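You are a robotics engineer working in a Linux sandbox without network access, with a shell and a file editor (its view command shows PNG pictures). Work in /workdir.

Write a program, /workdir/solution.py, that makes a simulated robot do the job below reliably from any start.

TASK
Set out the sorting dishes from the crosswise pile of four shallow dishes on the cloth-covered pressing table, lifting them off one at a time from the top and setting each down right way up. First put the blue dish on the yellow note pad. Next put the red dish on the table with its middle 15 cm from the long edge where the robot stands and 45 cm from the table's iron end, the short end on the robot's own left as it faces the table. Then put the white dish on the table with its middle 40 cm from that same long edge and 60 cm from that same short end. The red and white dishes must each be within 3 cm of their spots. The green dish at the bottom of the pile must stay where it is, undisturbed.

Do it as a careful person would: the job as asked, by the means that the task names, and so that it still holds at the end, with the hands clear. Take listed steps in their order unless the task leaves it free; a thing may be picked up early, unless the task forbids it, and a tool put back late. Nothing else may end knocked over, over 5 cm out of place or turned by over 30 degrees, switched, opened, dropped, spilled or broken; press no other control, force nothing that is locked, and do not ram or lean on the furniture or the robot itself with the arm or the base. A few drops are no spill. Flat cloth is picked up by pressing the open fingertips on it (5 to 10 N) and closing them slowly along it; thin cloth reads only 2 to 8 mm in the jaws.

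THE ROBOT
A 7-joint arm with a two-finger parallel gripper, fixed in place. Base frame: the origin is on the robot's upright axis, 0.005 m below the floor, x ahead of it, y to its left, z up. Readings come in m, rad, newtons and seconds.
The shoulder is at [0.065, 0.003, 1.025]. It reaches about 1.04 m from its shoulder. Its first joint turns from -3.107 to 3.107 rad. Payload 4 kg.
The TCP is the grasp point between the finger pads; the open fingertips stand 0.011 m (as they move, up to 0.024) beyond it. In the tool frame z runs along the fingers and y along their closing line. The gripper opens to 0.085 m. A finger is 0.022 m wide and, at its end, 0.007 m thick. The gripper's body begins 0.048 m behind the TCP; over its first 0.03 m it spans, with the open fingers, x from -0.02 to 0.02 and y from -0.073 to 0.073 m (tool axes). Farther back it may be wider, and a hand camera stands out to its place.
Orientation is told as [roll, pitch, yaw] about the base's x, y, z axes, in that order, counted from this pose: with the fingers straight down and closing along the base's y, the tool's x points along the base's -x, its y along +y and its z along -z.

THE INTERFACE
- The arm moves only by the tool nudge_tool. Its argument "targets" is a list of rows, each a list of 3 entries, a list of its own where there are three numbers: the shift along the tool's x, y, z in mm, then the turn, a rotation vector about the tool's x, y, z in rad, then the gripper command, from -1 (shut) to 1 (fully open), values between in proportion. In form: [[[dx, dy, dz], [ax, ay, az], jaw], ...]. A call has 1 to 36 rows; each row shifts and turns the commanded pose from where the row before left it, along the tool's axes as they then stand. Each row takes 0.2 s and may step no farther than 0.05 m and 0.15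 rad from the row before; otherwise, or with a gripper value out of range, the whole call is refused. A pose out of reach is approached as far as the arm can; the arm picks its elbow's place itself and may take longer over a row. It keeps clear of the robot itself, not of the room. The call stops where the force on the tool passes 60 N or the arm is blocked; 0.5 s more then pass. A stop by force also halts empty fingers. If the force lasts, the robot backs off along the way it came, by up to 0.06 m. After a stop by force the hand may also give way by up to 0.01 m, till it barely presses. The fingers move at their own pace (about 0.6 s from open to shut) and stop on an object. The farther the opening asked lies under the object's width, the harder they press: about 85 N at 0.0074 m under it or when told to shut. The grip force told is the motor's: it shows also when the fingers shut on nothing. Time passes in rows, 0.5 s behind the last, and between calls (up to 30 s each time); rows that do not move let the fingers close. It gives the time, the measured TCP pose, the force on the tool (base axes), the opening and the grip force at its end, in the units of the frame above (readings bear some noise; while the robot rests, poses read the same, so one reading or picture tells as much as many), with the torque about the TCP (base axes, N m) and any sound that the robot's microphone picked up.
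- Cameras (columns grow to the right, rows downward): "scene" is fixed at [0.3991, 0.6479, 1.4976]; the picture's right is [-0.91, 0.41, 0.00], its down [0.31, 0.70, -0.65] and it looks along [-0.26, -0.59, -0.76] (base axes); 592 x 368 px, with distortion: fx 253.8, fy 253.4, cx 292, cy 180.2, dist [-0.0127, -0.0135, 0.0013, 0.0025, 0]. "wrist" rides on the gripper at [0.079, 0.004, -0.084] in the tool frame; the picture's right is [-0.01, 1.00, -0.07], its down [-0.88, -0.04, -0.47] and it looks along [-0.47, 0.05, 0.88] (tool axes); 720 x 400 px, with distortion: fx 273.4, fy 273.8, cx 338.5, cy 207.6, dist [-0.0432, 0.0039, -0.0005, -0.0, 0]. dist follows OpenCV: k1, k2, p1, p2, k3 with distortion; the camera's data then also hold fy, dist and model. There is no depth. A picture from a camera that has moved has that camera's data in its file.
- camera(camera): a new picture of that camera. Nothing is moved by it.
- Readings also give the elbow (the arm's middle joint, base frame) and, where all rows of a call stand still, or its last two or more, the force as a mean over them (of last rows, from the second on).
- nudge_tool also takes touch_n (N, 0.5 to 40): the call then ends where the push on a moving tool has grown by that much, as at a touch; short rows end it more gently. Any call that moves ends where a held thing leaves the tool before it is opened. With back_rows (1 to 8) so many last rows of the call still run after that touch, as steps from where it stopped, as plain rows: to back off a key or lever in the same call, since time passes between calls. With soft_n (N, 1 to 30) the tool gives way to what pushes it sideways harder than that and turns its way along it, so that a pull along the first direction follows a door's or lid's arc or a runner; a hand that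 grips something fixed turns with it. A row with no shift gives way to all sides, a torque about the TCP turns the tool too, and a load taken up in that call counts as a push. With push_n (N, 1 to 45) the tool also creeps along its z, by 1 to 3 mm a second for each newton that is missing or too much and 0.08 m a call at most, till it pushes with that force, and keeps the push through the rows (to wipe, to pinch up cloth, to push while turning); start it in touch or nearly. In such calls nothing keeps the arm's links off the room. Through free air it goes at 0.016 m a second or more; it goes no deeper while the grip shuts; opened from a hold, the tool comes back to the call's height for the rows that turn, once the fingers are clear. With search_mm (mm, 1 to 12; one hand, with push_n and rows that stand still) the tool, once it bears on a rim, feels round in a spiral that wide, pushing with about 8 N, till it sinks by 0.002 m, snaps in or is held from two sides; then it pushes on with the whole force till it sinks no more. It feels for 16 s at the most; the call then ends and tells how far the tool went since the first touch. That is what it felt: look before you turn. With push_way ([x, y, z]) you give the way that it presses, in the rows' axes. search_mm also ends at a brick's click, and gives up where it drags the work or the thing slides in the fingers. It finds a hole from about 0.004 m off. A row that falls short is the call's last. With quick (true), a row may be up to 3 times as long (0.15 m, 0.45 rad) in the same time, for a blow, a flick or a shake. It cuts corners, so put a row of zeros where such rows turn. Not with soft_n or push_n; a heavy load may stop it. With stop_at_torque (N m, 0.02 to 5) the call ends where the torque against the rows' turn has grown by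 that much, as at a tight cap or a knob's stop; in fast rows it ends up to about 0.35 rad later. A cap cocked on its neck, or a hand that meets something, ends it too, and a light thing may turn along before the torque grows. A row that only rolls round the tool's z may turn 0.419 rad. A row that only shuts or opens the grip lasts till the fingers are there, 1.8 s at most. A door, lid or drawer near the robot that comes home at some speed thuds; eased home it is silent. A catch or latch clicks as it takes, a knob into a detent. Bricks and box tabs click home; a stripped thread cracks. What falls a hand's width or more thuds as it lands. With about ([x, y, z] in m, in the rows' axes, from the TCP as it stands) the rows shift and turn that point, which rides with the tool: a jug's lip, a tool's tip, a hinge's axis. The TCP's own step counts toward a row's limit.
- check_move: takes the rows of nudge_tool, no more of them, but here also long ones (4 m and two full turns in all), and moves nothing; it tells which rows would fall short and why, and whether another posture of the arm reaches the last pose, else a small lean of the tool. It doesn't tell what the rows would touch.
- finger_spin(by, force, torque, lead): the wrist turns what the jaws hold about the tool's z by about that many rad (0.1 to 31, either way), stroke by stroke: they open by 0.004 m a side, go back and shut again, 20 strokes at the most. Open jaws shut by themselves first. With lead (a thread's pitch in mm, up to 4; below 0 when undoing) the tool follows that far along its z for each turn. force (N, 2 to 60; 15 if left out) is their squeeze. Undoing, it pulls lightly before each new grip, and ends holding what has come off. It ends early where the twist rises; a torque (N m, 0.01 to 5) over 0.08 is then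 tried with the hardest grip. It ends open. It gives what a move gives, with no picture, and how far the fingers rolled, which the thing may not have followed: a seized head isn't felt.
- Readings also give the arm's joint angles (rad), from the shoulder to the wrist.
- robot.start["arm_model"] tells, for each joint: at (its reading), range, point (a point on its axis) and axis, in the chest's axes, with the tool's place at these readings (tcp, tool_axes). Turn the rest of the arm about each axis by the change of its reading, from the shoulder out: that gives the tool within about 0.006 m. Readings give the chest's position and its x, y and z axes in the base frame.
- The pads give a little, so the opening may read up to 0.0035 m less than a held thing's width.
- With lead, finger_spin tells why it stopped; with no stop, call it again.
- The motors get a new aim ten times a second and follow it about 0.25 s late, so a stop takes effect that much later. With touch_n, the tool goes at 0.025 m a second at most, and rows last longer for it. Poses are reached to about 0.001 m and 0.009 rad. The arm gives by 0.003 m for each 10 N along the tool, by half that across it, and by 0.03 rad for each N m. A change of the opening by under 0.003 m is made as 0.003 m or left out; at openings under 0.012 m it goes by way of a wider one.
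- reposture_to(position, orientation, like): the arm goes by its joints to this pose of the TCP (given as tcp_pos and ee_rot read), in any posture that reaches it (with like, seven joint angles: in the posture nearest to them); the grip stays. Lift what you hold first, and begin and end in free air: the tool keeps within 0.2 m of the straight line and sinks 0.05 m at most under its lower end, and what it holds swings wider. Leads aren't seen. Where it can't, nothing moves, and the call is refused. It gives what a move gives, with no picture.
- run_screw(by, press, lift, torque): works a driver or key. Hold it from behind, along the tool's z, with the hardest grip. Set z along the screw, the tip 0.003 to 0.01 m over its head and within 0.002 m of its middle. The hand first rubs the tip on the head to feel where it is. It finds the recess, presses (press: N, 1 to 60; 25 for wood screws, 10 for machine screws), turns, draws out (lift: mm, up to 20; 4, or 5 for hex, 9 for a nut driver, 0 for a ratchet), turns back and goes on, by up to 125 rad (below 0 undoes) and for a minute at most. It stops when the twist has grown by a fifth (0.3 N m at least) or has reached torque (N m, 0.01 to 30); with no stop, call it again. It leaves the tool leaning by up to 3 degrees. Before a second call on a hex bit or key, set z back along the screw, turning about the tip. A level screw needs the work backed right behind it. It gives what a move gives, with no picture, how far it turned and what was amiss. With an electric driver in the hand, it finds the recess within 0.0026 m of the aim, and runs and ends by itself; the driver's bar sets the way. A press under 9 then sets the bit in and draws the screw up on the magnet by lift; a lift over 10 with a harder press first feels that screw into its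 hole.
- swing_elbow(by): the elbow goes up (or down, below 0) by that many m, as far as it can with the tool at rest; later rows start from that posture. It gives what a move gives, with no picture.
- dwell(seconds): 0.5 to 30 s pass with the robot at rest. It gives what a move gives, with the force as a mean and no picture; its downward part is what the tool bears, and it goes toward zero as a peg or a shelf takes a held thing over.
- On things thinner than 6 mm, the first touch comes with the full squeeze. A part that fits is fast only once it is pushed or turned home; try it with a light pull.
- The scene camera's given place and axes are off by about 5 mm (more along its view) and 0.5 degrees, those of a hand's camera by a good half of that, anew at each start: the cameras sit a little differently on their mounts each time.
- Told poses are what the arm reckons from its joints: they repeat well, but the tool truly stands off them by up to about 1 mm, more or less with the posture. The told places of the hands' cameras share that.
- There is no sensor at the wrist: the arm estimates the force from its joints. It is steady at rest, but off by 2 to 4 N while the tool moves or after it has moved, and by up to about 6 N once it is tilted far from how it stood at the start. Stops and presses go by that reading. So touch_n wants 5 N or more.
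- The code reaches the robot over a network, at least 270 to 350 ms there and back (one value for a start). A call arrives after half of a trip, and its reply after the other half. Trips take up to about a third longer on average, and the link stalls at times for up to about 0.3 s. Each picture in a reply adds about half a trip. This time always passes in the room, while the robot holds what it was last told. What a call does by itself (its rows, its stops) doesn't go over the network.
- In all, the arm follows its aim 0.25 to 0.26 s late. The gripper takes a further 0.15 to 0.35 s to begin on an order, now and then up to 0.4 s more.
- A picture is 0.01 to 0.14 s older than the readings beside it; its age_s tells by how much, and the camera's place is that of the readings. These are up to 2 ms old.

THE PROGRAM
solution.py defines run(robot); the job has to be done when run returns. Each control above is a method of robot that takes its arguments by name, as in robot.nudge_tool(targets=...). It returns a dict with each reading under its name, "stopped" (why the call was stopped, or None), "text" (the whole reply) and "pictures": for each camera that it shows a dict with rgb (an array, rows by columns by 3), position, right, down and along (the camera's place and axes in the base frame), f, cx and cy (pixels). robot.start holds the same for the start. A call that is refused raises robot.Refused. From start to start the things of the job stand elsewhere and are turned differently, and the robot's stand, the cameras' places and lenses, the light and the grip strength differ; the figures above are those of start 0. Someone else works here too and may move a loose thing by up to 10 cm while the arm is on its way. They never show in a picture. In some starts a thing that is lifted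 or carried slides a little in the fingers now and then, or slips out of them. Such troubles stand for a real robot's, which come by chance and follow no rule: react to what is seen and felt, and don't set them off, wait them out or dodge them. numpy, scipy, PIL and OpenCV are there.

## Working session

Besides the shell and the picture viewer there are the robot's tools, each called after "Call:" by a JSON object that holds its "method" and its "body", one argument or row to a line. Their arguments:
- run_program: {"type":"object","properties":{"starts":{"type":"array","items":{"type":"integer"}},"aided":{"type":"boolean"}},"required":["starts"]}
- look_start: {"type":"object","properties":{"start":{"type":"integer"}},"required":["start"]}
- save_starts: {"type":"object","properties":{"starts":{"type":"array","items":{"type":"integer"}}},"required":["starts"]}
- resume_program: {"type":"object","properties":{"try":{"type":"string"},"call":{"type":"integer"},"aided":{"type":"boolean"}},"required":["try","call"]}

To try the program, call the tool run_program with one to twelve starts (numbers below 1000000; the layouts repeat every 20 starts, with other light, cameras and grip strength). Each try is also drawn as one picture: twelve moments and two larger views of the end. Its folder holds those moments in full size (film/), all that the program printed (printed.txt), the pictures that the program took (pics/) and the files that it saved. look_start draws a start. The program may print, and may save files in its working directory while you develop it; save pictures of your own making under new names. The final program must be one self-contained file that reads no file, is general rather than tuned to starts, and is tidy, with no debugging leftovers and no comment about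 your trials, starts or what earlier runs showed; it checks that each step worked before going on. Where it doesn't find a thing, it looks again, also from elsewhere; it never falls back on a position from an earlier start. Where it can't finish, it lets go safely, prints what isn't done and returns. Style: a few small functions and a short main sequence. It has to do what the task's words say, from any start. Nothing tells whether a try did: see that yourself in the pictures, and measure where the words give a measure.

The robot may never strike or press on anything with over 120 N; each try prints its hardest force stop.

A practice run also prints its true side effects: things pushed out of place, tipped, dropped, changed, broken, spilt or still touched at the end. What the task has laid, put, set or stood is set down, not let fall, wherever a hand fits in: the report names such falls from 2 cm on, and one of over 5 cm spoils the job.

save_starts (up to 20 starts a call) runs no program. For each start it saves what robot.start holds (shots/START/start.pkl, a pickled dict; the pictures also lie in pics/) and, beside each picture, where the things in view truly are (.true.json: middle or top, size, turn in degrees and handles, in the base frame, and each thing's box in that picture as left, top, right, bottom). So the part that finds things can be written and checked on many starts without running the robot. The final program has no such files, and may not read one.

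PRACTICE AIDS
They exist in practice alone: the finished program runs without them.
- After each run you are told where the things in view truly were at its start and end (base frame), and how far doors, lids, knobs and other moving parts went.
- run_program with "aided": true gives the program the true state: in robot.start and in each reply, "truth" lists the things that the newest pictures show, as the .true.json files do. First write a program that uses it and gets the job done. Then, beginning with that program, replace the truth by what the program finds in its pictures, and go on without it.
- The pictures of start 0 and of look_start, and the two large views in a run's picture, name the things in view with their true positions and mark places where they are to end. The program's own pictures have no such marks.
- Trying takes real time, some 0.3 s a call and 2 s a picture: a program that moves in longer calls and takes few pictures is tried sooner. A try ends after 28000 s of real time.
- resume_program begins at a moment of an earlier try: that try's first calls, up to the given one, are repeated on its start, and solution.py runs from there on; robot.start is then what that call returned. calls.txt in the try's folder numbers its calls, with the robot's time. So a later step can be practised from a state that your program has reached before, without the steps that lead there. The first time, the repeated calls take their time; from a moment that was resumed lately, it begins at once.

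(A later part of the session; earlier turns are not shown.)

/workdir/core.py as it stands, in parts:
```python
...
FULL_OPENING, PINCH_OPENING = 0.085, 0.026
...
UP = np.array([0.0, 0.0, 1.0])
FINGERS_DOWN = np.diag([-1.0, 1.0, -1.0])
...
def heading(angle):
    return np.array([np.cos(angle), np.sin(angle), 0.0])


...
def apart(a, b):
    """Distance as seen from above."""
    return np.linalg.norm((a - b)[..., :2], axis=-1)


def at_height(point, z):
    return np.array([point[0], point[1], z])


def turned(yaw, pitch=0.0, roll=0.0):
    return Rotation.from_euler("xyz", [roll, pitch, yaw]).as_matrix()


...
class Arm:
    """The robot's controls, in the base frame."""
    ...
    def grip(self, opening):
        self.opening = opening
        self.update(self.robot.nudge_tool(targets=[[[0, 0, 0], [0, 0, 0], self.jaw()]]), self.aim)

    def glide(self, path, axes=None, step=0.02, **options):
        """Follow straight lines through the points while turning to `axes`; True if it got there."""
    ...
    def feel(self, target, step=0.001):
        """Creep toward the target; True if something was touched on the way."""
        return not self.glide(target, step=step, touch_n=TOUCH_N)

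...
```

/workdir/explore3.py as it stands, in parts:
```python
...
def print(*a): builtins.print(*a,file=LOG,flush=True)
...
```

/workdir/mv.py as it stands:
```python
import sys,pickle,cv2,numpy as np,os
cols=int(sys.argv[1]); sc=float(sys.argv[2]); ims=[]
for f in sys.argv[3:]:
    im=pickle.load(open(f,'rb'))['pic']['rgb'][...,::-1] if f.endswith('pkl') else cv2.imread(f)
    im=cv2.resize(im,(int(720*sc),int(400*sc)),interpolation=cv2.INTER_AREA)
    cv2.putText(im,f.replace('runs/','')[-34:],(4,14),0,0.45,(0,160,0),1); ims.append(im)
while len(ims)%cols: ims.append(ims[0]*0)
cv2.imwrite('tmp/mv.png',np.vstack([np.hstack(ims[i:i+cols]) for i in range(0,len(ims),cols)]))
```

Call:
{"method": "resume_program", "body": {
  "try": "008_start50",
  "call": 72,
  "aided": true
}}

```text
start 50: the program ran to its end; ended at 169 s after 15 calls; force stops 0; side effects: eyelet dish is still touched; picture: runs/009_start50/film.png
truly, at the start (base frame, m): button shell dish middle [0.303, 0.303, 1.004], turned 142.0 degrees; yellow note pad middle [0.556, 0.118, 0.957], turned -27.0 degrees; snap dish middle [0.303, 0.303, 0.989], turned 52.0 degrees; pressing table top top [0.318, 0.515, 0.953], turned 52.0 degrees; eyelet dish middle [0.303, 0.303, 0.975], turned 142.0 degrees; button dish middle [0.303, 0.303, 0.96], turned 52.0 degrees; pencil middle [0.565, 0.473, 0.956], turned 52.0 degrees
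truly, at the end (base frame, m): button shell dish middle [0.565, 0.112, 0.968], turned 142.0 degrees; yellow note pad middle [0.556, 0.118, 0.957], turned -27.0 degrees; snap dish middle [0.043, 0.484, 0.96], turned 51.0 degrees; pressing table top top [0.318, 0.515, 0.953], turned 52.0 degrees; eyelet dish middle [0.311, 0.425, 0.991], turned 141.0 degrees; pearl button middle [0.288, 0.316, 0.958], turned 52.0 degrees; button dish middle [0.303, 0.303, 0.96], turned 52.0 degrees; pearl button middle [0.344, 0.322, 0.958], turned 52.0 degrees; pearl button middle [0.319, 0.291, 0.958], turned 52.0 degrees; pearl button middle [0.263, 0.284, 0.958], turned 52.0 degrees; pearl button middle [0.294, 0.26, 0.958], turned 52.0 degrees; pencil middle [0.565, 0.473, 0.956], turned 52.0 degrees
dict_keys(['stopped', 'text', 't', 'tcp_pos', 'ee_rot', 'force', 'torque', 'width', 'gripper_force', 'joint angles', 'elbow', "joints allow a turn about the tool's z of", 'chest position', 'chest axes', 'truth', 'pictures', 'arm_model'])
[0.2772, 0.2673, 0.9938] [-0.002, -0.002, -0.675] 0.0263 [-2.3, -0.3, 2.2] [0.08, -0.29, -0.12] [('eyelet d', [0.304, 0.304, 0.975], 142.0, 0), ('button d', [0.303, 0.303, 0.96], 52.0, 0)]
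[0.2758, 0.267, 0.9941] [0.005, 0.0, -0.686] 0.0263 [0.6, -0.2, -0.8] [0.14, 0.17, -0.03] [('eyelet d', [0.303, 0.304, 0.975], 142.0, 0), ('button d', [0.303, 0.303, 0.96], 52.0, 0)]
[0.2761, 0.2672, 0.9945] [0.005, 0.0, -0.684] 0.0032 [0.9, -0.8, -0.2] [0.13, 0.24, -0.05] [('eyelet d', [0.304, 0.304, 0.975], 141.0, 0), ('button d', [0.303, 0.303, 0.96], 52.0, 0)]
[0.2759, 0.2674, 1.0101] [0.005, 0.0, -0.684] 0.0032 [-2.1, 0.5, -2.0] [0.03, -0.27, -0.24] [('eyelet d', [0.304, 0.304, 0.99], 141.0, 0), ('button d', [0.303, 0.303, 0.96], 52.0, 0)]
[0.2788, 0.3076, 1.01] [0.003, -0.002, -0.684] 0.0032 [0.7, -1.7, -1.4] [0.35, 0.02, -0.16] [('eyelet d', [0.307, 0.344, 0.991], 141.0, 0), ('button d', [0.303, 0.303, 0.96], 52.0, 0)]
[0.2806, 0.3481, 1.0099] [0.003, -0.002, -0.684] 0.0032 [0.3, -1.5, 0.0] [0.31, 0.09, -0.12] [('eyelet d', [0.309, 0.385, 0.991], 141.0, 0), ('button d', [0.303, 0.303, 0.96], 52.0, 0)]
[0.283, 0.3875, 1.0098] [0.003, -0.002, -0.684] 0.0032 [0.8, 0.0, -2.7] [0.15, 0.16, -0.23] [('eyelet d', [0.311, 0.425, 0.991], 141.0, 0), ('button d', [0.303, 0.303, 0.96], 52.0, 0)]
```

```bash
cd /workdir && cat > solution.py <<'E'
def run(robot):
    robot.camera(camera='scene')
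E
ls runs/008_start50/film; python mv.py 2 1 $(ls runs/008_start50/film/*.png | sed -n 9,12p) runs/008_start50/v23.pkl runs/008_start50/v29.pkl
```

```text
00_0s.png
01_13s.png
02_36s.png
03_49s.png
04_72s.png
05_86s.png
06_103s.png
07_117s.png
08_142s.png
09_160s.png
10_194s.png
11_211s.png
```

Call:
{"method": "resume_program", "body": {
  "try": "008_start50",
  "call": 83
}}

```text
start 50: the program ran to its end; ended at 181 s after 1 calls; force stops 0; side effects: none; picture: runs/010_start50/film.png
truly, at the start (base frame, m): button shell dish middle [0.303, 0.303, 1.004], turned 142.0 degrees; yellow note pad middle [0.556, 0.118, 0.957], turned -27.0 degrees; snap dish middle [0.303, 0.303, 0.989], turned 52.0 degrees; pressing table top top [0.318, 0.515, 0.953], turned 52.0 degrees; eyelet dish middle [0.303, 0.303, 0.975], turned 142.0 degrees; button dish middle [0.303, 0.303, 0.96], turned 52.0 degrees; pencil middle [0.565, 0.473, 0.956], turned 52.0 degrees
truly, at the end (base frame, m): button shell dish middle [0.565, 0.112, 0.968], turned 142.0 degrees; yellow note pad middle [0.556, 0.118, 0.957], turned -27.0 degrees; snap dish middle [0.043, 0.484, 0.96], turned 51.0 degrees; pressing table top top [0.318, 0.515, 0.953], turned 52.0 degrees; eyelet dish middle [0.317, 0.583, 0.96], turned 141.0 degrees; pearl button middle [0.313, 0.347, 0.958], turned 52.0 degrees; pearl button middle [0.288, 0.316, 0.958], turned 52.0 degrees; pearl button middle [0.344, 0.322, 0.958], turned 52.0 degrees; button dish middle [0.303, 0.303, 0.96], turned 52.0 degrees; pearl button middle [0.263, 0.284, 0.958], turned 52.0 degrees; pearl button middle [0.319, 0.291, 0.958], turned 52.0 degrees; pearl button middle [0.294, 0.26, 0.958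], turned 52.0 degrees; pencil middle [0.565, 0.473, 0.956], turned 52.0 degrees; table iron middle [0.155, 0.874, 1.033], turned -128.0 degrees; table iron rest middle [0.155, 0.874, 0.957], turned -128.0 degrees
```

View /workdir/tmp/mv.png

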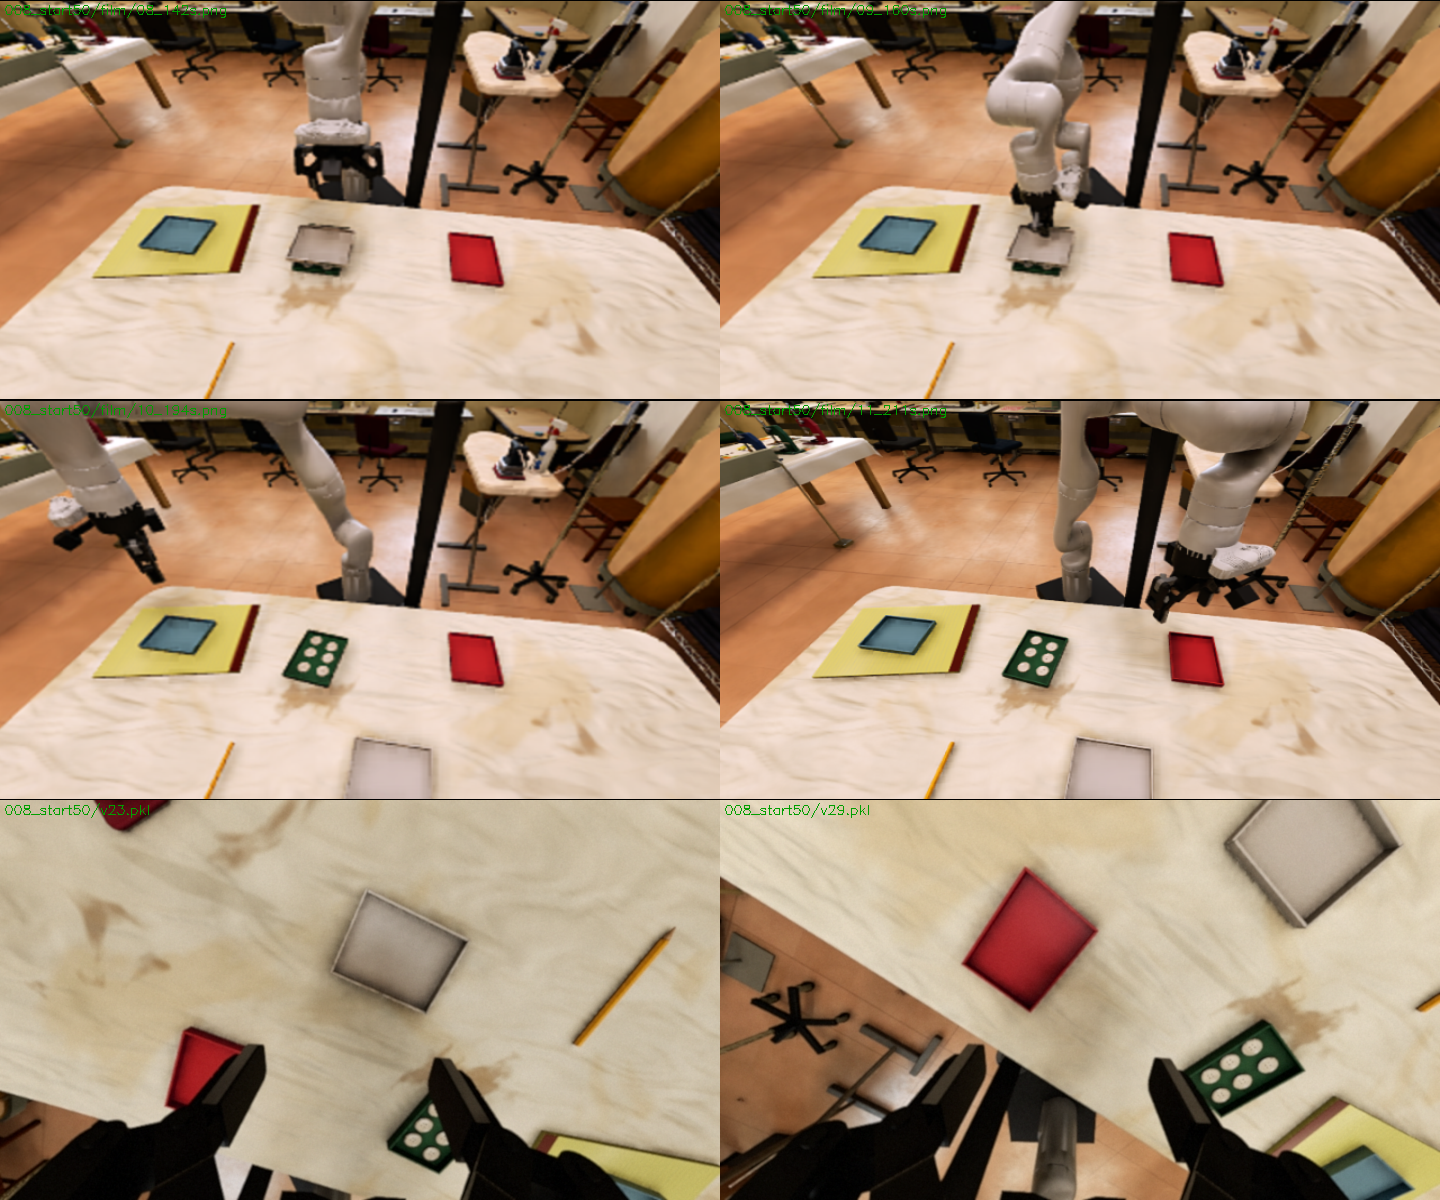

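```bash
cd /workdir && cat > exp_kick.py <<'E'

def run(robot):
    np.set_printoptions(precision=4, suppress=True, linewidth=220)
    st = dict(robot.start); st['pictures'] = robot.camera(camera='wrist')['pictures']
    class R:
        start = st; Refused = robot.Refused
        def __getattr__(s, name): return getattr(robot, name)
    def show(tag):
        T = robot.camera(camera='scene')['truth']; T = T['things'] if isinstance(T, dict) else T
        print(tag, arm.tcp, arm.width, [(t['centre'], t['yaw'], t['tilt']) for t in T if t['name'] in ('button dish', 'eyelet dish')])
    arm = Arm(R()); arm.opening = PINCH_OPENING
    home = arm.tcp.copy(); rng = np.random.default_rng(1)
    for i in range(14):
        axes = turned(-0.679 + rng.normal() * 0.02, rng.normal() * 0.008, rng.normal() * 0.008) @ FINGERS_DOWN
        arm.glide(at_height(home, 0.999) + rng.normal() * 0.002 * axes[:, 1], axes)
        arm.feel(arm.tcp - 0.012 * UP)
        up = rng.choice([0, 0.0005, 0.001])
        arm.glide(arm.tcp + up * UP, axes)
        arm.grip(0)
        arm.glide(arm.aim[0] + 0.016 * UP, step=0.006)
        p = arm.aim[0]
        arm.glide(p + [0.006, 0.14, 0]); show(f'{up}')
        arm.glide(at_height(home, p[2]), turned(-0.679) @ FINGERS_DOWN)
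        arm.feel(arm.tcp - 0.025 * UP); arm.grip(PINCH_OPENING)
E
cat core.py exp_kick.py > solution.py
```

```text
(no output)
```

Call:
{"method": "resume_program", "body": {
  "try": "008_start50",
  "call": 72,
  "aided": true
}}

```text
start 50: the program ran to its end; ended at 414 s after 141 calls; force stops 0; side effects: the hand isn't clear of eyelet dish; picture: runs/011_start50/film.png
truly, at the start (base frame, m): button shell dish middle [0.303, 0.303, 1.004], turned 142.0 degrees; yellow note pad middle [0.556, 0.118, 0.957], turned -27.0 degrees; snap dish middle [0.303, 0.303, 0.989], turned 52.0 degrees; pressing table top top [0.318, 0.515, 0.953], turned 52.0 degrees; eyelet dish middle [0.303, 0.303, 0.975], turned 142.0 degrees; button dish middle [0.303, 0.303, 0.96], turned 52.0 degrees; pencil middle [0.565, 0.473, 0.956], turned 52.0 degrees
truly, at the end (base frame, m): button shell dish middle [0.565, 0.112, 0.968], turned 142.0 degrees; yellow note pad middle [0.556, 0.118, 0.957], turned -27.0 degrees; snap dish middle [0.043, 0.484, 0.96], turned 51.0 degrees; pressing table top top [0.318, 0.515, 0.953], turned 52.0 degrees; eyelet dish middle [0.302, 0.306, 0.975], turned 141.0 degrees; pearl button middle [0.295, 0.261, 0.958], turned 49.0 degrees; pearl button middle [0.263, 0.284, 0.958], turned 52.0 degrees; button dish middle [0.303, 0.303, 0.96], turned 52.0 degrees; pearl button middle [0.313, 0.347, 0.958], turned 52.0 degrees; pearl button middle [0.346, 0.323, 0.958], turned 48.0 degrees; pencil middle [0.565, 0.473, 0.956], turned 52.0 degrees
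0.0 [0.2808 0.4049 1.009 ] 0.0032 [([0.309, 0.442, 0.989], 142.0, 0), ([0.303, 0.303, 0.96], 52.0, 0)]
0.0 [0.2826 0.4079 1.0093] 0.0032 [([0.31, 0.445, 0.99], 142.0, 0), ([0.303, 0.303, 0.96], 52.0, 0)]
0.0005 [0.2837 0.4065 1.0102] 0.0032 [([0.31, 0.445, 0.991], 142.0, 0), ([0.303, 0.303, 0.96], 52.0, 0)]
0.001 [0.2831 0.4083 1.0104] 0.0032 [([0.31, 0.445, 0.99], 141.0, 0), ([0.303, 0.303, 0.96], 52.0, 0)]
0.0005 [0.2821 0.4068 1.0101] 0.0032 [([0.309, 0.444, 0.99], 141.0, 0), ([0.303, 0.303, 0.96], 52.0, 0)]
0.0005 [0.2821 0.4079 1.0086] 0.0032 [([0.307, 0.446, 0.988], 143.0, 1), ([0.303, 0.303, 0.96], 52.0, 0)]
0.0005 [0.2847 0.4105 1.01  ] 0.0032 [([0.311, 0.448, 0.991], 141.0, 0), ([0.303, 0.303, 0.96], 52.0, 0)]
0.0005 [0.2842 0.4081 1.0105] 0.0032 [([0.31, 0.447, 0.991], 141.0, 0), ([0.303, 0.303, 0.96], 52.0, 0)]
0.001 [0.283  0.4072 1.0101] 0.0032 [([0.309, 0.446, 0.99], 141.0, 0), ([0.303, 0.303, 0.96], 52.0, 0)]
0.001 [0.2808 0.4064 1.0104] 0.0032 [([0.307, 0.445, 0.991], 141.0, 0), ([0.303, 0.303, 0.96], 52.0, 0)]
0.0 [0.2822 0.4098 1.0101] 0.0032 [([0.308, 0.448, 0.99], 141.0, 0), ([0.303, 0.303, 0.96], 52.0, 0)]
0.001 [0.282  0.4061 1.0106] 0.0032 [([0.307, 0.446, 0.991], 142.0, 0), ([0.303, 0.303, 0.96], 52.0, 0)]
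0.0 [0.2818 0.4078 1.0088] 0.0032 [([0.306, 0.448, 0.99], 143.0, 0), ([0.303, 0.303, 0.96], 52.0, 0)]
0.0005 [0.2807 0.4061 1.01  ] 0.0032 [([0.306, 0.445, 0.991], 141.0, 0), ([0.303, 0.303, 0.96], 52.0, 0)]
```

```bash
cd /workdir && cp runs/008_start50/solution.py solution.py
```

```text
(no output)
```

Call:
{"method": "run_program", "body": {
  "starts": [50],
  "aided": true
}}

```text
start 50: the program ran to its end; ended at 212 s after 106 calls; force stops 0; side effects: none; picture: runs/012_start50/film.png
truly, at the start (base frame, m): button shell dish middle [0.303, 0.303, 1.004], turned 142.0 degrees; yellow note pad middle [0.556, 0.118, 0.957], turned -27.0 degrees; snap dish middle [0.303, 0.303, 0.989], turned 52.0 degrees; pressing table top top [0.318, 0.515, 0.953], turned 52.0 degrees; eyelet dish middle [0.303, 0.303, 0.975], turned 142.0 degrees; button dish middle [0.303, 0.303, 0.96], turned 52.0 degrees; pencil middle [0.565, 0.473, 0.956], turned 52.0 degrees
truly, at the end (base frame, m): button shell dish middle [0.566, 0.111, 0.968], turned 141.0 degrees; yellow note pad middle [0.556, 0.118, 0.957], turned -27.0 degrees; snap dish middle [0.042, 0.481, 0.96], turned 52.0 degrees; pressing table top top [0.318, 0.515, 0.953], turned 52.0 degrees; eyelet dish middle [0.316, 0.584, 0.96], turned 141.0 degrees; pearl button middle [0.288, 0.316, 0.958], turned 52.0 degrees; pearl button middle [0.263, 0.284, 0.958], turned 52.0 degrees; pearl button middle [0.312, 0.347, 0.958], turned 52.0 degrees; button dish middle [0.303, 0.303, 0.96], turned 52.0 degrees; pearl button middle [0.319, 0.291, 0.958], turned 52.0 degrees; pearl button middle [0.294, 0.26, 0.958], turned 52.0 degrees; pearl button middle [0.344, 0.322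, 0.958], turned 52.0 degrees
truly, parts that move: table iron steam key slides from 0 (shut) to 4 (open) mm: -0 at the start, -0 to -0 on the way, -0 at the end
The blue, red and white dishes are in their places.
[29] ['refused', 'refused', 'refused', 'refused', 'refused', 'refused', 'refused', 'refused', 'refused']
red [-2.  3.] white [-2.  6.] blue -40 green 0.0 pad 0 [0.66, 1.26]
```

```bash
cd /workdir && cat > exp_kick.py <<'E'

def run(robot):
    np.set_printoptions(precision=4, suppress=True, linewidth=220)
    st = dict(robot.start); st['pictures'] = robot.camera(camera='wrist')['pictures']
    last = {}; tag = ['']
    class R:
        start = st; Refused = robot.Refused
        def __getattr__(s, name):
            def g(**k):
                r = getattr(robot, name)(**k); T = r['truth']; T = T['things'] if isinstance(T, dict) else T
                now = sorted((t['name'][:3], t['centre'], t['yaw']) for t in T if t['name'] in ('button dish', 'pearl button'))
                if now != last.get(0): print(tag, [x for x in now if x not in last.get(0, [])], r['force'], r.get('sound'))
                if tag[0].startswith('1 '): print(tag, [t['centre'] for t in T if t['name'] == 'eyelet dish'], r['tcp_pos'], r['force'])
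                last[0] = now
                return r
            return g
    arm = Arm(R()); arm.opening = PINCH_OPENING
    home = arm.tcp.copy(); rng = np.random.default_rng(2)
    for i in range(70):
        axes = turned(-0.679 + rng.normal() * 0.02, rng.normal() * 0.005, rng.normal() * 0.005) @ FINGERS_DOWN
        tag[0] = f'{i} move'; arm.glide(at_height(home, 0.998) + rng.normal() * 0.002 * axes[:, 1], axes)
        tag[0] = f'{i} feel'; arm.feel(arm.tcp - 0.012 * UP)
        tag[0] = f'{i} up'; arm.glide(arm.tcp + 0.001 * UP, axes)
        tag[0] = f'{i} grip'; arm.grip(0)
        tag[0] = f'{i} lift'; arm.glide(arm.aim[0] + 0.006 * UP, step=0.006)
        if i == 0:
            p = arm.aim[0]; arm.glide(p + 0.1 * UP); robot.camera(camera='scene'); robot.camera(camera='wrist'); arm.glide(p)
        tag[0] = f'{i} down'; arm.feel(arm.tcp - 0.015 * UP)
        tag[0] = f'{i} open'; arm.grip(PINCH_OPENING)
E
cat core.py exp_kick.py > solution.py
```

```text
(no output)
```

Call:
{"method": "resume_program", "body": {
  "try": "008_start50",
  "call": 72,
  "aided": true
}}

```text
start 50: the program ran to its end; ended at 933 s after 495 calls; force stops 0; side effects: the hand isn't clear of eyelet dish; picture: runs/013_start50/film.png
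truly, at the start (base frame, m): button shell dish middle [0.303, 0.303, 1.004], turned 142.0 degrees; yellow note pad middle [0.556, 0.118, 0.957], turned -27.0 degrees; snap dish middle [0.303, 0.303, 0.989], turned 52.0 degrees; pressing table top top [0.318, 0.515, 0.953], turned 52.0 degrees; eyelet dish middle [0.303, 0.303, 0.975], turned 142.0 degrees; button dish middle [0.303, 0.303, 0.96], turned 52.0 degrees; pencil middle [0.565, 0.473, 0.956], turned 52.0 degrees
truly, at the end (base frame, m): button shell dish middle [0.565, 0.112, 0.968], turned 142.0 degrees; yellow note pad middle [0.556, 0.118, 0.957], turned -27.0 degrees; snap dish middle [0.043, 0.484, 0.96], turned 51.0 degrees; pressing table top top [0.318, 0.515, 0.953], turned 52.0 degrees; eyelet dish middle [0.306, 0.305, 0.975], turned 142.0 degrees; button dish middle [0.32, 0.316, 0.96], turned 46.0 degrees; pearl button middle [0.326, 0.354, 0.958], turned 44.0 degrees; pearl button middle [0.356, 0.329, 0.958], turned 45.0 degrees; pencil middle [0.565, 0.473, 0.956], turned 52.0 degrees
['0 move'] [('but', [0.303, 0.303, 0.96], 52.0), ('pea', [0.263, 0.284, 0.958], 52.0), ('pea', [0.294, 0.26, 0.958], 52.0), ('pea', [0.312, 0.347, 0.958], 52.0), ('pea', [0.344, 0.322, 0.958], 52.0)] [-0.9, 0.4, 1.5] None
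['0 grip'] [('but', [0.309, 0.307, 0.96], 49.0), ('pea', [0.264, 0.286, 0.963], 49.0), ('pea', [0.295, 0.261, 0.961], 49.0), ('pea', [0.314, 0.348, 0.964], 49.0), ('pea', [0.345, 0.323, 0.962], 49.0)] [-2.1, -1.2, 2.3] None
['0 lift'] [('but', [0.32, 0.315, 0.96], 46.0), ('pea', [0.281, 0.307, 0.958], 38.0), ('pea', [0.305, 0.273, 0.958], 41.0), ('pea', [0.325, 0.353, 0.958], 44.0), ('pea', [0.355, 0.328, 0.958], 45.0)] [-0.6, -0.6, -1.9] None
['0 lift'] [('pea', [0.303, 0.329, 0.958], 34.0), ('pea', [0.328, 0.299, 0.958], 43.0)] [-0.3, 1.3, -1.1] None
['1 move'] [[0.301, 0.3, 0.975]] [0.2772, 0.2693, 0.9982] [-1.3, -2.3, -1.2]
['1 feel'] [[0.301, 0.301, 0.975]] [0.2772, 0.2693, 0.994] [-1.1, 0.0, 0.9]
['1 up'] [[0.301, 0.301, 0.975]] [0.2775, 0.2693, 0.995] [-0.8, -0.1, -0.3]
['1 grip'] [[0.305, 0.307, 0.975]] [0.2775, 0.2693, 0.995] [-1.2, -0.1, 0.0]
['1 lift'] [[0.304, 0.307, 0.98]] [0.2767, 0.269, 1.0006] [-1.1, 0.4, -3.3]
['1 down'] [[0.305, 0.307, 0.975]] [0.2775, 0.2694, 0.9951] [-1.0, 1.3, 0.3]
['1 open'] [[0.305, 0.307, 0.975]] [0.2775, 0.2694, 0.9951] [-1.0, 1.3, 0.3]
['10 feel'] [('pea', [0.329, 0.299, 0.958], 43.0)] [-1.6, 0.1, 0.6] None
['23 grip'] [('pea', [0.325, 0.354, 0.958], 44.0)] [-0.8, 0.0, 0.6] None
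['33 up'] [('pea', [0.356, 0.328, 0.958], 45.0)] [-0.6, -1.0, 0.3] None
['33 grip'] [('pea', [0.355, 0.328, 0.958], 45.0)] [-1.2, -0.3, 0.5] None
['33 open'] [('pea', [0.356, 0.328, 0.958], 45.0)] [-0.3, -0.5, 0.6] None
['53 feel'] [('pea', [0.282, 0.307, 0.958], 38.0)] [-0.1, 0.4, 1.5] None
['59 feel'] [('pea', [0.282, 0.308, 0.958], 38.0)] [-0.9, 1.8, 1.4] None
['65 feel'] [('but', [0.32, 0.316, 0.96], 46.0)] [-1.7, 0.4, 1.8] None
['67 up'] [('pea', [0.326, 0.354, 0.958], 44.0)] [-0.6, -0.4, -0.2] None
['69 grip'] [('pea', [0.356, 0.329, 0.958], 45.0)] [-2.1, 1.6, 1.1] None
```

```bash
cd /workdir && cat > exp_kick.py <<'E'

def run(robot):
    np.set_printoptions(precision=4, suppress=True, linewidth=220)
    st = dict(robot.start); st['pictures'] = robot.camera(camera='wrist')['pictures']
    tag = ['']
    class R:
        start = st; Refused = robot.Refused
        def __getattr__(s, name):
            def g(**k):
                r = getattr(robot, name)(**k); T = r['truth']; T = T['things'] if isinstance(T, dict) else T
                print(tag, r['t'], r['tcp_pos'], r['ee_rot'], r['width'], r['gripper_force'], r['force'], [(t['centre'], t['yaw'], t['tilt'], t['foot_top_z']) for t in T if t['name'] in ('eyelet dish', 'button dish')])
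                if tag[0] == 'grip': print(r['text'][:600]); print([t['size'] for t in T if t['name'] in ('eyelet dish', 'button dish', 'pearl button')])
                return r
            return g
    arm = Arm(R()); arm.opening = PINCH_OPENING
    home = arm.tcp.copy(); rng = np.random.default_rng(2)
    axes = turned(-0.679 + rng.normal() * 0.02, rng.normal() * 0.005, rng.normal() * 0.005) @ FINGERS_DOWN
    tag[0] = 'move'; arm.glide(at_height(home, 0.998) + rng.normal() * 0.002 * axes[:, 1], axes)
    tag[0] = 'feel'; arm.feel(arm.tcp - 0.012 * UP)
    tag[0] = 'up'; arm.glide(arm.tcp + 0.001 * UP, axes)
    tag[0] = 'grip'; arm.grip(0)
    tag[0] = 'lift'; arm.glide(arm.aim[0] + 0.006 * UP, step=0.006)
E
cat core.py exp_kick.py > solution.py
```

```text
(no output)
```

Call:
{"method": "resume_program", "body": {
  "try": "008_start50",
  "call": 72,
  "aided": true
}}

```text
start 50: the program ran to its end; ended at 159 s after 6 calls; force stops 0; side effects: eyelet dish is still touched; picture: runs/014_start50/film.png
truly, at the start (base frame, m): button shell dish middle [0.303, 0.303, 1.004], turned 142.0 degrees; yellow note pad middle [0.556, 0.118, 0.957], turned -27.0 degrees; snap dish middle [0.303, 0.303, 0.989], turned 52.0 degrees; pressing table top top [0.318, 0.515, 0.953], turned 52.0 degrees; eyelet dish middle [0.303, 0.303, 0.975], turned 142.0 degrees; button dish middle [0.303, 0.303, 0.96], turned 52.0 degrees; pencil middle [0.565, 0.473, 0.956], turned 52.0 degrees
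truly, at the end (base frame, m): button shell dish middle [0.565, 0.112, 0.968], turned 142.0 degrees; yellow note pad middle [0.556, 0.118, 0.957], turned -27.0 degrees; snap dish middle [0.043, 0.484, 0.96], turned 51.0 degrees; pressing table top top [0.318, 0.515, 0.953], turned 52.0 degrees; eyelet dish middle [0.301, 0.301, 0.981], turned 141.0 degrees; pearl button middle [0.263, 0.284, 0.958], turned 52.0 degrees; button dish middle [0.303, 0.303, 0.96], turned 52.0 degrees; pearl button middle [0.344, 0.322, 0.958], turned 52.0 degrees; pearl button middle [0.312, 0.347, 0.958], turned 52.0 degrees; pencil middle [0.565, 0.473, 0.956], turned 52.0 degrees
['move'] 152.5 [0.2737, 0.2631, 0.9972] [-0.004, -0.002, -0.675] 0.0263 0.1 [0.1, 1.3, 1.6] [([0.303, 0.303, 0.975], 142.0, 0, [0.967, 0.982]), ([0.303, 0.303, 0.96], 52.0, 0, [0.953, 0.967])]
['feel'] 155.0 [0.2739, 0.2638, 0.9939] [0.0, -0.003, -0.677] 0.0263 0.0 [-0.8, 0.2, 1.1] [([0.303, 0.303, 0.975], 142.0, 0, [0.967, 0.982]), ([0.303, 0.303, 0.96], 52.0, 0, [0.953, 0.967])]
['up'] 156.0 [0.2733, 0.263, 0.995] [0.0, -0.003, -0.677] 0.0263 0.1 [-0.6, 0.9, 0.1] [([0.303, 0.304, 0.975], 142.0, 0, [0.967, 0.982]), ([0.303, 0.303, 0.96], 52.0, 0, [0.953, 0.967])]
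['grip'] 157.9 [0.2733, 0.263, 0.9949] [0.0, -0.003, -0.677] 0.0032 60.6 [-1.3, 1.1, 0.3] [([0.301, 0.301, 0.975], 141.0, 0, [0.967, 0.982]), ([0.303, 0.303, 0.96], 52.0, 0, [0.953, 0.967])]
t: 157.9
tcp_pos: [0.2733, 0.263, 0.9949]
ee_rot: [0.0, -0.003, -0.677]
force: [-1.3, 1.1, 0.3]
mean force: [-0.91, 1.01, 0.17]
torque: [-0.03, -0.08, -0.07]
width: 0.0032
gripper_force: 60.6
joint angles: [0.829, 0.136, -0.066, 1.888, 0.014, 1.119, 1.564]
elbow: [0.102, 0.038, 1.4421]
joints allow a turn about the tool's z of: [4.712, -1.571]
chest position: [0.0001, 0.0003, 1.0248]
chest axes: [[1.0, 0.0, 0.0], [0.0, 1.0, 0.0], [0.0, 0.0, 1.0]]
[[0.126, 0.096, 0.015], [0.025, 0.024, 0.005], [0.025, 0.024, 0.005], [0.126, 0.096, 0.015], [0.025, 0.024, 0.005], [0.025, 0.024, 0.005]]
['lift'] 158.9 [0.2735, 0.2636, 1.0013] [-0.002, -0.003, -0.677] 0.0032 61.3 [-0.5, 0.0, -1.4] [([0.301, 0.301, 0.981], 141.0, 0, [0.973, 0.988]), ([0.303, 0.303, 0.96], 52.0, 0, [0.953, 0.967])]
```

```bash
cd /workdir && cat > exp_kick.py <<'E'

def run(robot):
    np.set_printoptions(precision=4, suppress=True, linewidth=220)
    st = dict(robot.start); st['pictures'] = robot.camera(camera='wrist')['pictures']
    last = {}; tag = ['']; hist = []
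    class Kick(Exception): pass
    class R:
        start = st; Refused = robot.Refused
        def __getattr__(s, name):
            def g(**k):
                r = getattr(robot, name)(**k); T = r['truth']; T = T['things'] if isinstance(T, dict) else T
                now = np.array(sorted(t['centre'] + [t['yaw'] / 1000] for t in T if t['name'] in ('button dish', 'pearl button')))
                w = [t for t in T if t['name'] == 'eyelet dish'][0]; last['w'] = w
                hist.append((tag[0], r['t'], r['tcp_pos'], r['ee_rot'], r['width'], r['force'], w['centre'], w['yaw'], w['tilt']))
                if 0 in last and now.shape == last[0].shape and np.abs(now - last[0]).max() > 0.0015:
                    print('JOLT', np.abs(now - last[0]).max(), *hist[-2:], sep='\n  ')
                    if np.abs(now - last[0]).max() > 0.005: raise Kick
                last[0] = now
                return r
            return g
    arm = Arm(R()); arm.opening = PINCH_OPENING
    rng = np.random.default_rng(5); c = np.array([0.3032, 0.3032, 0.998]); home = c - 0.0465 * heading(np.radians(52)); y0 = np.radians(52 - 90)
    try:
      for i in range(80):
        axes = turned(y0 + rng.normal() * 0.012, rng.normal() * 0.004, rng.normal() * 0.004) @ FINGERS_DOWN
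        tag[0] = f'{i} move'; arm.glide(home + rng.normal() * 0.002 * axes[:, 1] + rng.normal() * 0.001 * axes[:, 0], axes)
        tag[0] = f'{i} feel'; arm.feel(arm.tcp - 0.012 * UP)
        tag[0] = f'{i} up'; arm.glide(arm.tcp + 0.001 * UP, axes)
        tag[0] = f'{i} grip'; arm.grip(0)
        p = arm.aim[0]; d = at_height(c - last['w']['centre'], 0)
        tag[0] = f'{i} lift'; arm.glide([p + 0.004 * UP, p + d + 0.004 * UP, p + d + 0.0003 * UP], turned(y0) @ FINGERS_DOWN, step=0.003)
        tag[0] = f'{i} open'; arm.grip(PINCH_OPENING)
    except Kick: pass
    print(i)
E
cat core.py exp_kick.py > solution.py
```

```text
(no output)
```

Call:
{"method": "resume_program", "body": {
  "try": "008_start50",
  "call": 72,
  "aided": true
}}

```text
start 50: the program ran to its end; ended at 185 s after 23 calls; force stops 0; side effects: eyelet dish is still touched; picture: runs/015_start50/film.png
truly, at the start (base frame, m): button shell dish middle [0.303, 0.303, 1.004], turned 142.0 degrees; yellow note pad middle [0.556, 0.118, 0.957], turned -27.0 degrees; snap dish middle [0.303, 0.303, 0.989], turned 52.0 degrees; pressing table top top [0.318, 0.515, 0.953], turned 52.0 degrees; eyelet dish middle [0.303, 0.303, 0.975], turned 142.0 degrees; button dish middle [0.303, 0.303, 0.96], turned 52.0 degrees; pencil middle [0.565, 0.473, 0.956], turned 52.0 degrees
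truly, at the end (base frame, m): button shell dish middle [0.565, 0.112, 0.968], turned 142.0 degrees; yellow note pad middle [0.556, 0.118, 0.957], turned -27.0 degrees; snap dish middle [0.043, 0.484, 0.96], turned 51.0 degrees; pressing table top top [0.318, 0.515, 0.953], turned 52.0 degrees; eyelet dish middle [0.303, 0.302, 0.975], turned 141.0 degrees; pearl button middle [0.281, 0.248, 0.958], turned 46.0 degrees; pearl button middle [0.254, 0.276, 0.958], turned 44.0 degrees; button dish middle [0.291, 0.284, 0.96], turned 45.0 degrees; pencil middle [0.565, 0.473, 0.956], turned 52.0 degrees
JOLT
  0.026000000000000023
  ('3 up', 183.1, [0.2741, 0.2657, 0.995], [-0.002, -0.003, -0.686], 0.0259, [-0.2, 1.7, -1.3], [0.304, 0.303, 0.975], 142.0, 0)
  ('3 grip', 184.7, [0.274, 0.2656, 0.995], [-0.01, 0.002, -0.684], 0.0032, [-3.8, -1.2, 5.3], [0.303, 0.302, 0.975], 141.0, 0)
3
```

```bash
cd /workdir && for d in runs/00[678]_*; do echo -n "$d "; for c in blue red white; do grep -m1 "see_dish \['$c" $d/log.txt | sed 's/.*Rect \(\[[^]]*\]\) yaw \([-0-9.]*\).*/\1 \2/' | tr '\n' ' '; done; echo; done | cut -c6-130
cat > exp_kick.py <<'E'

def run(robot):
    np.set_printoptions(precision=4, suppress=True, linewidth=220)
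    st = dict(robot.start); st['pictures'] = robot.camera(camera='wrist')['pictures']
    last = {}; tag = ['']; hist = []
    class R:
        start = st; Refused = robot.Refused
        def __getattr__(s, name):
            def g(**k):
                r = getattr(robot, name)(**k); T = r['truth']; T = T['things'] if isinstance(T, dict) else T
                T = {t['name']: t for t in T}; w = last['w'] = T['eyelet dish']; g = last['g'] = T['button dish']
                now = np.array(g['centre'] + [g['yaw'] / 1000])
                u = heading(np.radians(g['yaw']))
                hist.append((tag[0], r['t'], round(float((np.array(r['tcp_pos']) - g['centre']) @ u), 4), r['tcp_pos'][2], r['ee_rot'], r['force'], round(float((np.array(w['centre']) - g['centre']) @ u), 4), w['yaw'] - g['yaw']))
                if 0 in last and np.abs(now - last[0]).max() > 0.0025:
                    print('JOLT', now - last[0], *hist[-2:], sep='\n  ')
                last[0] = now
                return r
            return g
    arm = Arm(R()); arm.opening = PINCH_OPENING; arm.grip(PINCH_OPENING)
    rng = np.random.default_rng(6)
    def ref(): return at_height(last['g']['centre'], 0.998), np.radians(last['g']['yaw'] - 90)
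    for i in range(240):
        c, y0 = ref(); mode = i % 2
        if apart(c, np.array([0.33, 0.34, 0])) > 0.13 or last['w']['tilt'] > 3: break
        home = at_height(last['w']['centre'], (0.995, 0.998)[mode]) - 0.0465 * heading(y0 + np.pi / 2)
        axes = turned(y0 + rng.normal() * 0.012, rng.normal() * 0.004, rng.normal() * 0.004) @ FINGERS_DOWN
        tag[0] = f'{i} {mode} move'; arm.glide(home + rng.normal() * 0.002 * axes[:, 1] + rng.normal() * 0.001 * axes[:, 0], axes)
        tag[0] = f'{i} grip'; arm.grip(0)
        c, y0 = ref(); p = arm.aim[0]; q = at_height(c - 0.0465 * heading(y0 + np.pi / 2), p[2]) + ((p - last['w']['centre']) @ axes[:, 0]) * at_height(axes[:, 0], 0)
        tag[0] = f'{i} lift'; arm.glide(p + 0.004 * UP); arm.glide(q + 0.004 * UP, turned(y0) @ FINGERS_DOWN); tag[0] = f'{i} lower'; arm.glide(q + 0.0003 * UP)
        tag[0] = f'{i} open'; arm.grip(PINCH_OPENING)
    print(i)
E
cat core.py exp_kick.py > solution.py
```

```text
006_start0 [0.4001 0.3114 0.9997] 140.6 [0.4005 0.3113 0.9854] 50.6 [0.4004 0.3112 0.9722] 140.5 
006_start22 [0.4005 0.2457 1.0066] 129.1 [0.4006 0.2457 0.9928] 39.1 [0.4004 0.2457 0.979 ] 129.1 
006_start24 [0.3732 0.2317 1.0101] 130.0 [0.3735 0.2316 0.9962] 39.9 [0.3746 0.2309 0.9823] 130.1 
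006_start3 [0.367  0.2962 0.9978] 140.8 [0.3666 0.2956 0.9835] 50.9 [0.3669 0.2959 0.9706] 140.8 
007_start25 [0.3428 0.2617 0.998 ] 139.8 [0.3429 0.2617 0.9834] 49.7 [0.3436 0.2614 0.9708] 140.6 
007_start28 [0.3539 0.2566 0.9949] 132.6 [0.3515 0.2595 0.9801] 42.9 [0.3485 0.2623 0.9676] 132.6 
007_start3 [0.3669 0.2961 0.9973] 140.9 
007_start31 [0.3794 0.2341 1.0074] 136.6 [0.377  0.2321 0.9942] 45.8 [0.3777 0.2348 0.9794] 135.8 
007_start33 [0.3727 0.294  0.9884] 137.1 
007_start36 [0.3675 0.2226 1.0025] 130.3 [0.3658 0.224  0.9871] 40.8 [0.3615 0.2287 0.9732] 128.6 
008_start3 [0.3669 0.2961 0.9972] 140.7 [0.3666 0.2955 0.9831] 50.9 [0.367  0.2959 0.9712] 140.8 
008_start33 [0.3727 0.2941 0.9883] 137.1 [0.373  0.2939 0.9747] 47.1 [0.3728 0.294  0.9622] 137.0 
008_start41 [ 0.4396 -0.0302  0.9931] 94.8 [ 0.4397 -0.0302  0.9787] 4.7 [ 0.4397 -0.0302  0.9649] 94.6 
008_start46 [0.4654 0.2336 1.0001] 132.6 [0.4657 0.2333 0.9844] 42.4 [0.4684 0.2302 0.9716] 132.5 
008_start47 [0.4653 0.2231 0.9918] 131.2 
008_start49 [0.3794 0.2344 1.0027] 138.3 [0.3792 0.2343 0.9878] 48.4 [0.3794 0.2345 0.9746] 138.6 
008_start50 [0.305  0.3006 1.0098] 141.3 [0.305  0.3003 0.9942] 51.3 [0.3049 0.3004 0.9804] 141.3 
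008_start52 [0.3362 0.2418 0.9916] 133.3 [0.3365 0.2417 0.9785] 43.3 [0.3365 0.2415 0.965 ] 133.2 
008_start54 [0.3681 0.2496 1.0038] 137.4 
008_start55 [0.3495 0.233  0.9883] 131.6 [0.3498 0.2331 0.9747] 41.6 [0.35   0.2331 0.9608] 131.7 
008_start57 [0.361  0.2465 1.007 ] 137.7 [0.3616 0.2472 0.9918] 47.7 [0.3611 0.2465 0.979 ] 137.4 
008_start59 [0.3528 0.3399 0.9882] 140.4 [0.353  0.3403 0.9744] 50.0 [0.3542 0.3387 0.9604] 140.0 
```

Call:
{"method": "resume_program", "body": {
  "try": "008_start50",
  "call": 72,
  "aided": true
}}

```text
start 50: the program ran to its end; ended at 1845 s after 1442 calls; force stops 0; side effects: the hand isn't clear of eyelet dish; picture: runs/016_start50/film.png
truly, at the start (base frame, m): button shell dish middle [0.303, 0.303, 1.004], turned 142.0 degrees; yellow note pad middle [0.556, 0.118, 0.957], turned -27.0 degrees; snap dish middle [0.303, 0.303, 0.989], turned 52.0 degrees; pressing table top top [0.318, 0.515, 0.953], turned 52.0 degrees; eyelet dish middle [0.303, 0.303, 0.975], turned 142.0 degrees; button dish middle [0.303, 0.303, 0.96], turned 52.0 degrees; pencil middle [0.565, 0.473, 0.956], turned 52.0 degrees
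truly, at the end (base frame, m): button shell dish middle [0.565, 0.112, 0.968], turned 142.0 degrees; yellow note pad middle [0.556, 0.118, 0.957], turned -27.0 degrees; snap dish middle [0.043, 0.484, 0.96], turned 51.0 degrees; pressing table top top [0.318, 0.515, 0.953], turned 52.0 degrees; eyelet dish middle [0.315, 0.348, 0.975], turned 145.0 degrees; button dish middle [0.315, 0.348, 0.96], turned 55.0 degrees; pencil middle [0.565, 0.473, 0.956], turned 52.0 degrees
JOLT
  [0.006 0.02  0.    0.006]
  ('12 grip', 240.4, -0.0433, 0.9947, [0.009, 0.002, -0.658], [-2.2, -0.9, 1.4], 0.0034, 91.0)
  ('12 lift', 241.4, -0.0632, 0.9984, [0.009, 0.002, -0.658], [-1.3, 0.1, -1.9], -0.016, 85.0)
JOLT
  [ 0.018  0.017  0.    -0.008]
  ('34 grip', 396.0, -0.0444, 0.9947, [0.004, 0.004, -0.529], [-1.2, 0.7, 2.2], 0.002, 92.0)
  ('34 lift', 397.1, -0.0691, 0.9988, [0.002, 0.004, -0.529], [-0.2, 1.2, -2.6], -0.0229, 100.0)
JOLT
  [ 0.018  0.012  0.    -0.007]
  ('62 grip', 592.6, -0.0484, 0.9944, [0.002, 0.0, -0.716], [-0.7, 0.5, 1.6], -0.0014, 89.0)
  ('62 lift', 593.6, -0.0685, 0.9985, [0.0, 0.0, -0.716], [-0.7, -1.1, -2.5], -0.022, 96.0)
JOLT
  [-0.021 -0.017  0.     0.009]
  ('139 grip', 1135.1, -0.0476, 0.9976, [0.005, 0.007, -0.804], [-0.6, -0.5, -1.1], -0.0014, 91.0)
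  ('139 lift', 1136.1, -0.0212, 1.0016, [0.004, 0.007, -0.804], [0.0, 0.5, -1.8], 0.0249, 82.0)
JOLT
  [0.005 0.018 0.    0.006]
  ('158 0 move', 1268.5, -0.0442, 0.9946, [0.004, -0.005, -0.651], [-1.4, -1.1, 1.1], 0.0, 90.0)
  ('158 grip', 1270.1, -0.0619, 0.9946, [0.004, -0.004, -0.651], [-1.8, -0.4, 2.1], -0.0157, 85.0)
JOLT
  [-0.013 -0.022  0.    -0.008]
  ('159 1 move', 1275.5, -0.0462, 0.9978, [-0.003, 0.005, -0.574], [-0.1, 0.6, -0.1], 0.0014, 90.0)
  ('159 grip', 1277.1, -0.0207, 0.9975, [-0.005, 0.004, -0.574], [-1.7, 0.4, -0.3], 0.0259, 97.0)
JOLT
  [0.005 0.019 0.    0.006]
  ('172 0 move', 1366.3, -0.0474, 0.9945, [0.003, 0.004, -0.689], [-0.5, 1.2, 1.4], 0.0006, 90.0)
  ('172 grip', 1367.9, -0.0658, 0.9948, [0.002, 0.004, -0.689], [0.3, 1.7, 1.0], -0.0199, 85.0)
JOLT
  [-0.011 -0.021  0.    -0.007]
  ('224 grip', 1734.6, -0.0466, 0.9952, [-0.007, 0.004, -0.599], [-2.1, 0.2, 1.0], 0.0, 90.0)
  ('224 lift', 1735.7, -0.0237, 0.999, [-0.009, 0.004, -0.599], [-0.7, -0.8, -2.4], 0.0231, 97.0)
JOLT
  [0.005 0.019 0.    0.006]
  ('236 grip', 1818.7, -0.0445, 0.9947, [0.007, 0.005, -0.691], [0.3, -0.4, 2.1], 0.0023, 92.0)
  ('236 lift', 1819.7, -0.0626, 0.9987, [0.004, 0.004, -0.693], [-0.8, -0.6, -2.6], -0.0168, 86.0)
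239
```

```bash
cd /workdir && python - <<'E'
s=open('exp_kick.py').read()
s=s.replace("print('JOLT', now - last[0], *hist[-2:], sep='\\n  ')","print('JOLT', now - last[0], tag[0], 'mode', last['m'])")
s=s.replace("mode = i % 2","mode = last['m'] = 0 if i % 10 == 9 else 1 + i % 10 % 3")
s=s.replace("(0.995, 0.998)[mode]","0.9955")
s=s.replace("axes = turned(y0 + rng.normal() * 0.012, rng.normal() * 0.004, rng.normal() * 0.004)","axes = turned(y0 + rng.normal() * 0.012 + 0.07 * (mode & 1), rng.normal() * 0.004, rng.normal() * 0.004 + 0.04 * (mode > 1))")
s=s.replace("arm.grip(0)\n","arm.grip(0); tag[0] = f'{i} dwell'; robot.dwell(seconds=4)\n        if i < 3: print(mode, last['w'], hist[-1])\n")
s=s.replace("range(240)","range(200)")
open('exp_kick.py','w').write(s)
E
cat core.py exp_kick.py > solution.py
```

```text
(no output)
```

Call:
{"method": "resume_program", "body": {
  "try": "008_start50",
  "call": 72,
  "aided": true
}}

```text
start 50: the program ran to its end; ended at 2546 s after 1402 calls; force stops 0; side effects: shirt button was pushed out of place; button dish was pushed out of place; shirt button was pushed out of place; shirt button was pushed out of place; shirt button was pushed out of place; the hand isn't clear of eyelet dish; picture: runs/017_start50/film.png
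truly, at the start (base frame, m): button shell dish middle [0.303, 0.303, 1.004], turned 142.0 degrees; yellow note pad middle [0.556, 0.118, 0.957], turned -27.0 degrees; snap dish middle [0.303, 0.303, 0.989], turned 52.0 degrees; pressing table top top [0.318, 0.515, 0.953], turned 52.0 degrees; eyelet dish middle [0.303, 0.303, 0.975], turned 142.0 degrees; button dish middle [0.303, 0.303, 0.96], turned 52.0 degrees; pencil middle [0.565, 0.473, 0.956], turned 52.0 degrees
truly, at the end (base frame, m): button shell dish middle [0.565, 0.112, 0.968], turned 142.0 degrees; yellow note pad middle [0.556, 0.118, 0.957], turned -27.0 degrees; snap dish middle [0.043, 0.484, 0.96], turned 51.0 degrees; pressing table top top [0.318, 0.515, 0.953], turned 52.0 degrees; eyelet dish middle [0.338, 0.461, 0.975], turned 168.0 degrees; pearl button middle [0.339, 0.415, 0.958], turned 97.0 degrees; pearl button middle [0.306, 0.429, 0.958], turned 106.0 degrees; button dish middle [0.338, 0.459, 0.96], turned 78.0 degrees; pencil middle [0.565, 0.473, 0.956], turned 52.0 degrees
1 {'name': 'eyelet dish', 'centre': [0.3, 0.305, 0.975], 'size': [0.126, 0.096, 0.015], 'yaw': 147.0, 'tilt': 0, 'foot_top_z': [0.967, 0.982]} ('0 grip', 155.5, -0.0474, 0.9953, [-0.004, 0.007, -0.586], [-1.3, 1.1, 0.8], -0.0003, 95.0)
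2 {'name': 'eyelet dish', 'centre': [0.303, 0.305, 0.976], 'size': [0.126, 0.096, 0.015], 'yaw': 143.0, 'tilt': 2, 'foot_top_z': [0.967, 0.985]} ('1 grip', 167.5, -0.0462, 0.9956, [0.049, 0.005, -0.649], [-1.4, -0.1, -0.1], 0.0016, 91.0)
3 {'name': 'eyelet dish', 'centre': [0.302, 0.306, 0.976], 'size': [0.126, 0.096, 0.015], 'yaw': 146.0, 'tilt': 1, 'foot_top_z': [0.967, 0.984]} ('2 grip', 179.5, -0.0455, 0.9953, [0.04, -0.003, -0.597], [-0.9, -1.1, 0.5], 0.0017, 94.0)
JOLT [0.005 0.019 0.    0.006] 6 grip mode 1
JOLT [0.004 0.021 0.    0.007] 9 lift mode 0
JOLT [ 0.013  0.012  0.    -0.005] 19 lift mode 0
JOLT [0.003 0.02  0.    0.006] 26 lift mode 1
JOLT [-0.015 -0.04   0.    -0.011] 43 lift mode 1
JOLT [0.004 0.017 0.    0.005] 90 lift mode 1
JOLT [0.003 0.019 0.    0.006] 120 grip mode 1
JOLT [ 0.015  0.02   0.    -0.008] 123 lift mode 1
JOLT [0.003 0.02  0.    0.007] 126 lift mode 1
JOLT [-0.006 -0.015  0.     0.005] 133 lift mode 1
JOLT [0.002 0.024 0.    0.008] 139 lift mode 0
JOLT [-0.003  0.017  0.     0.005] 176 lift mode 1
JOLT [ 0.007  0.023  0.    -0.005] 186 lift mode 1
199
```

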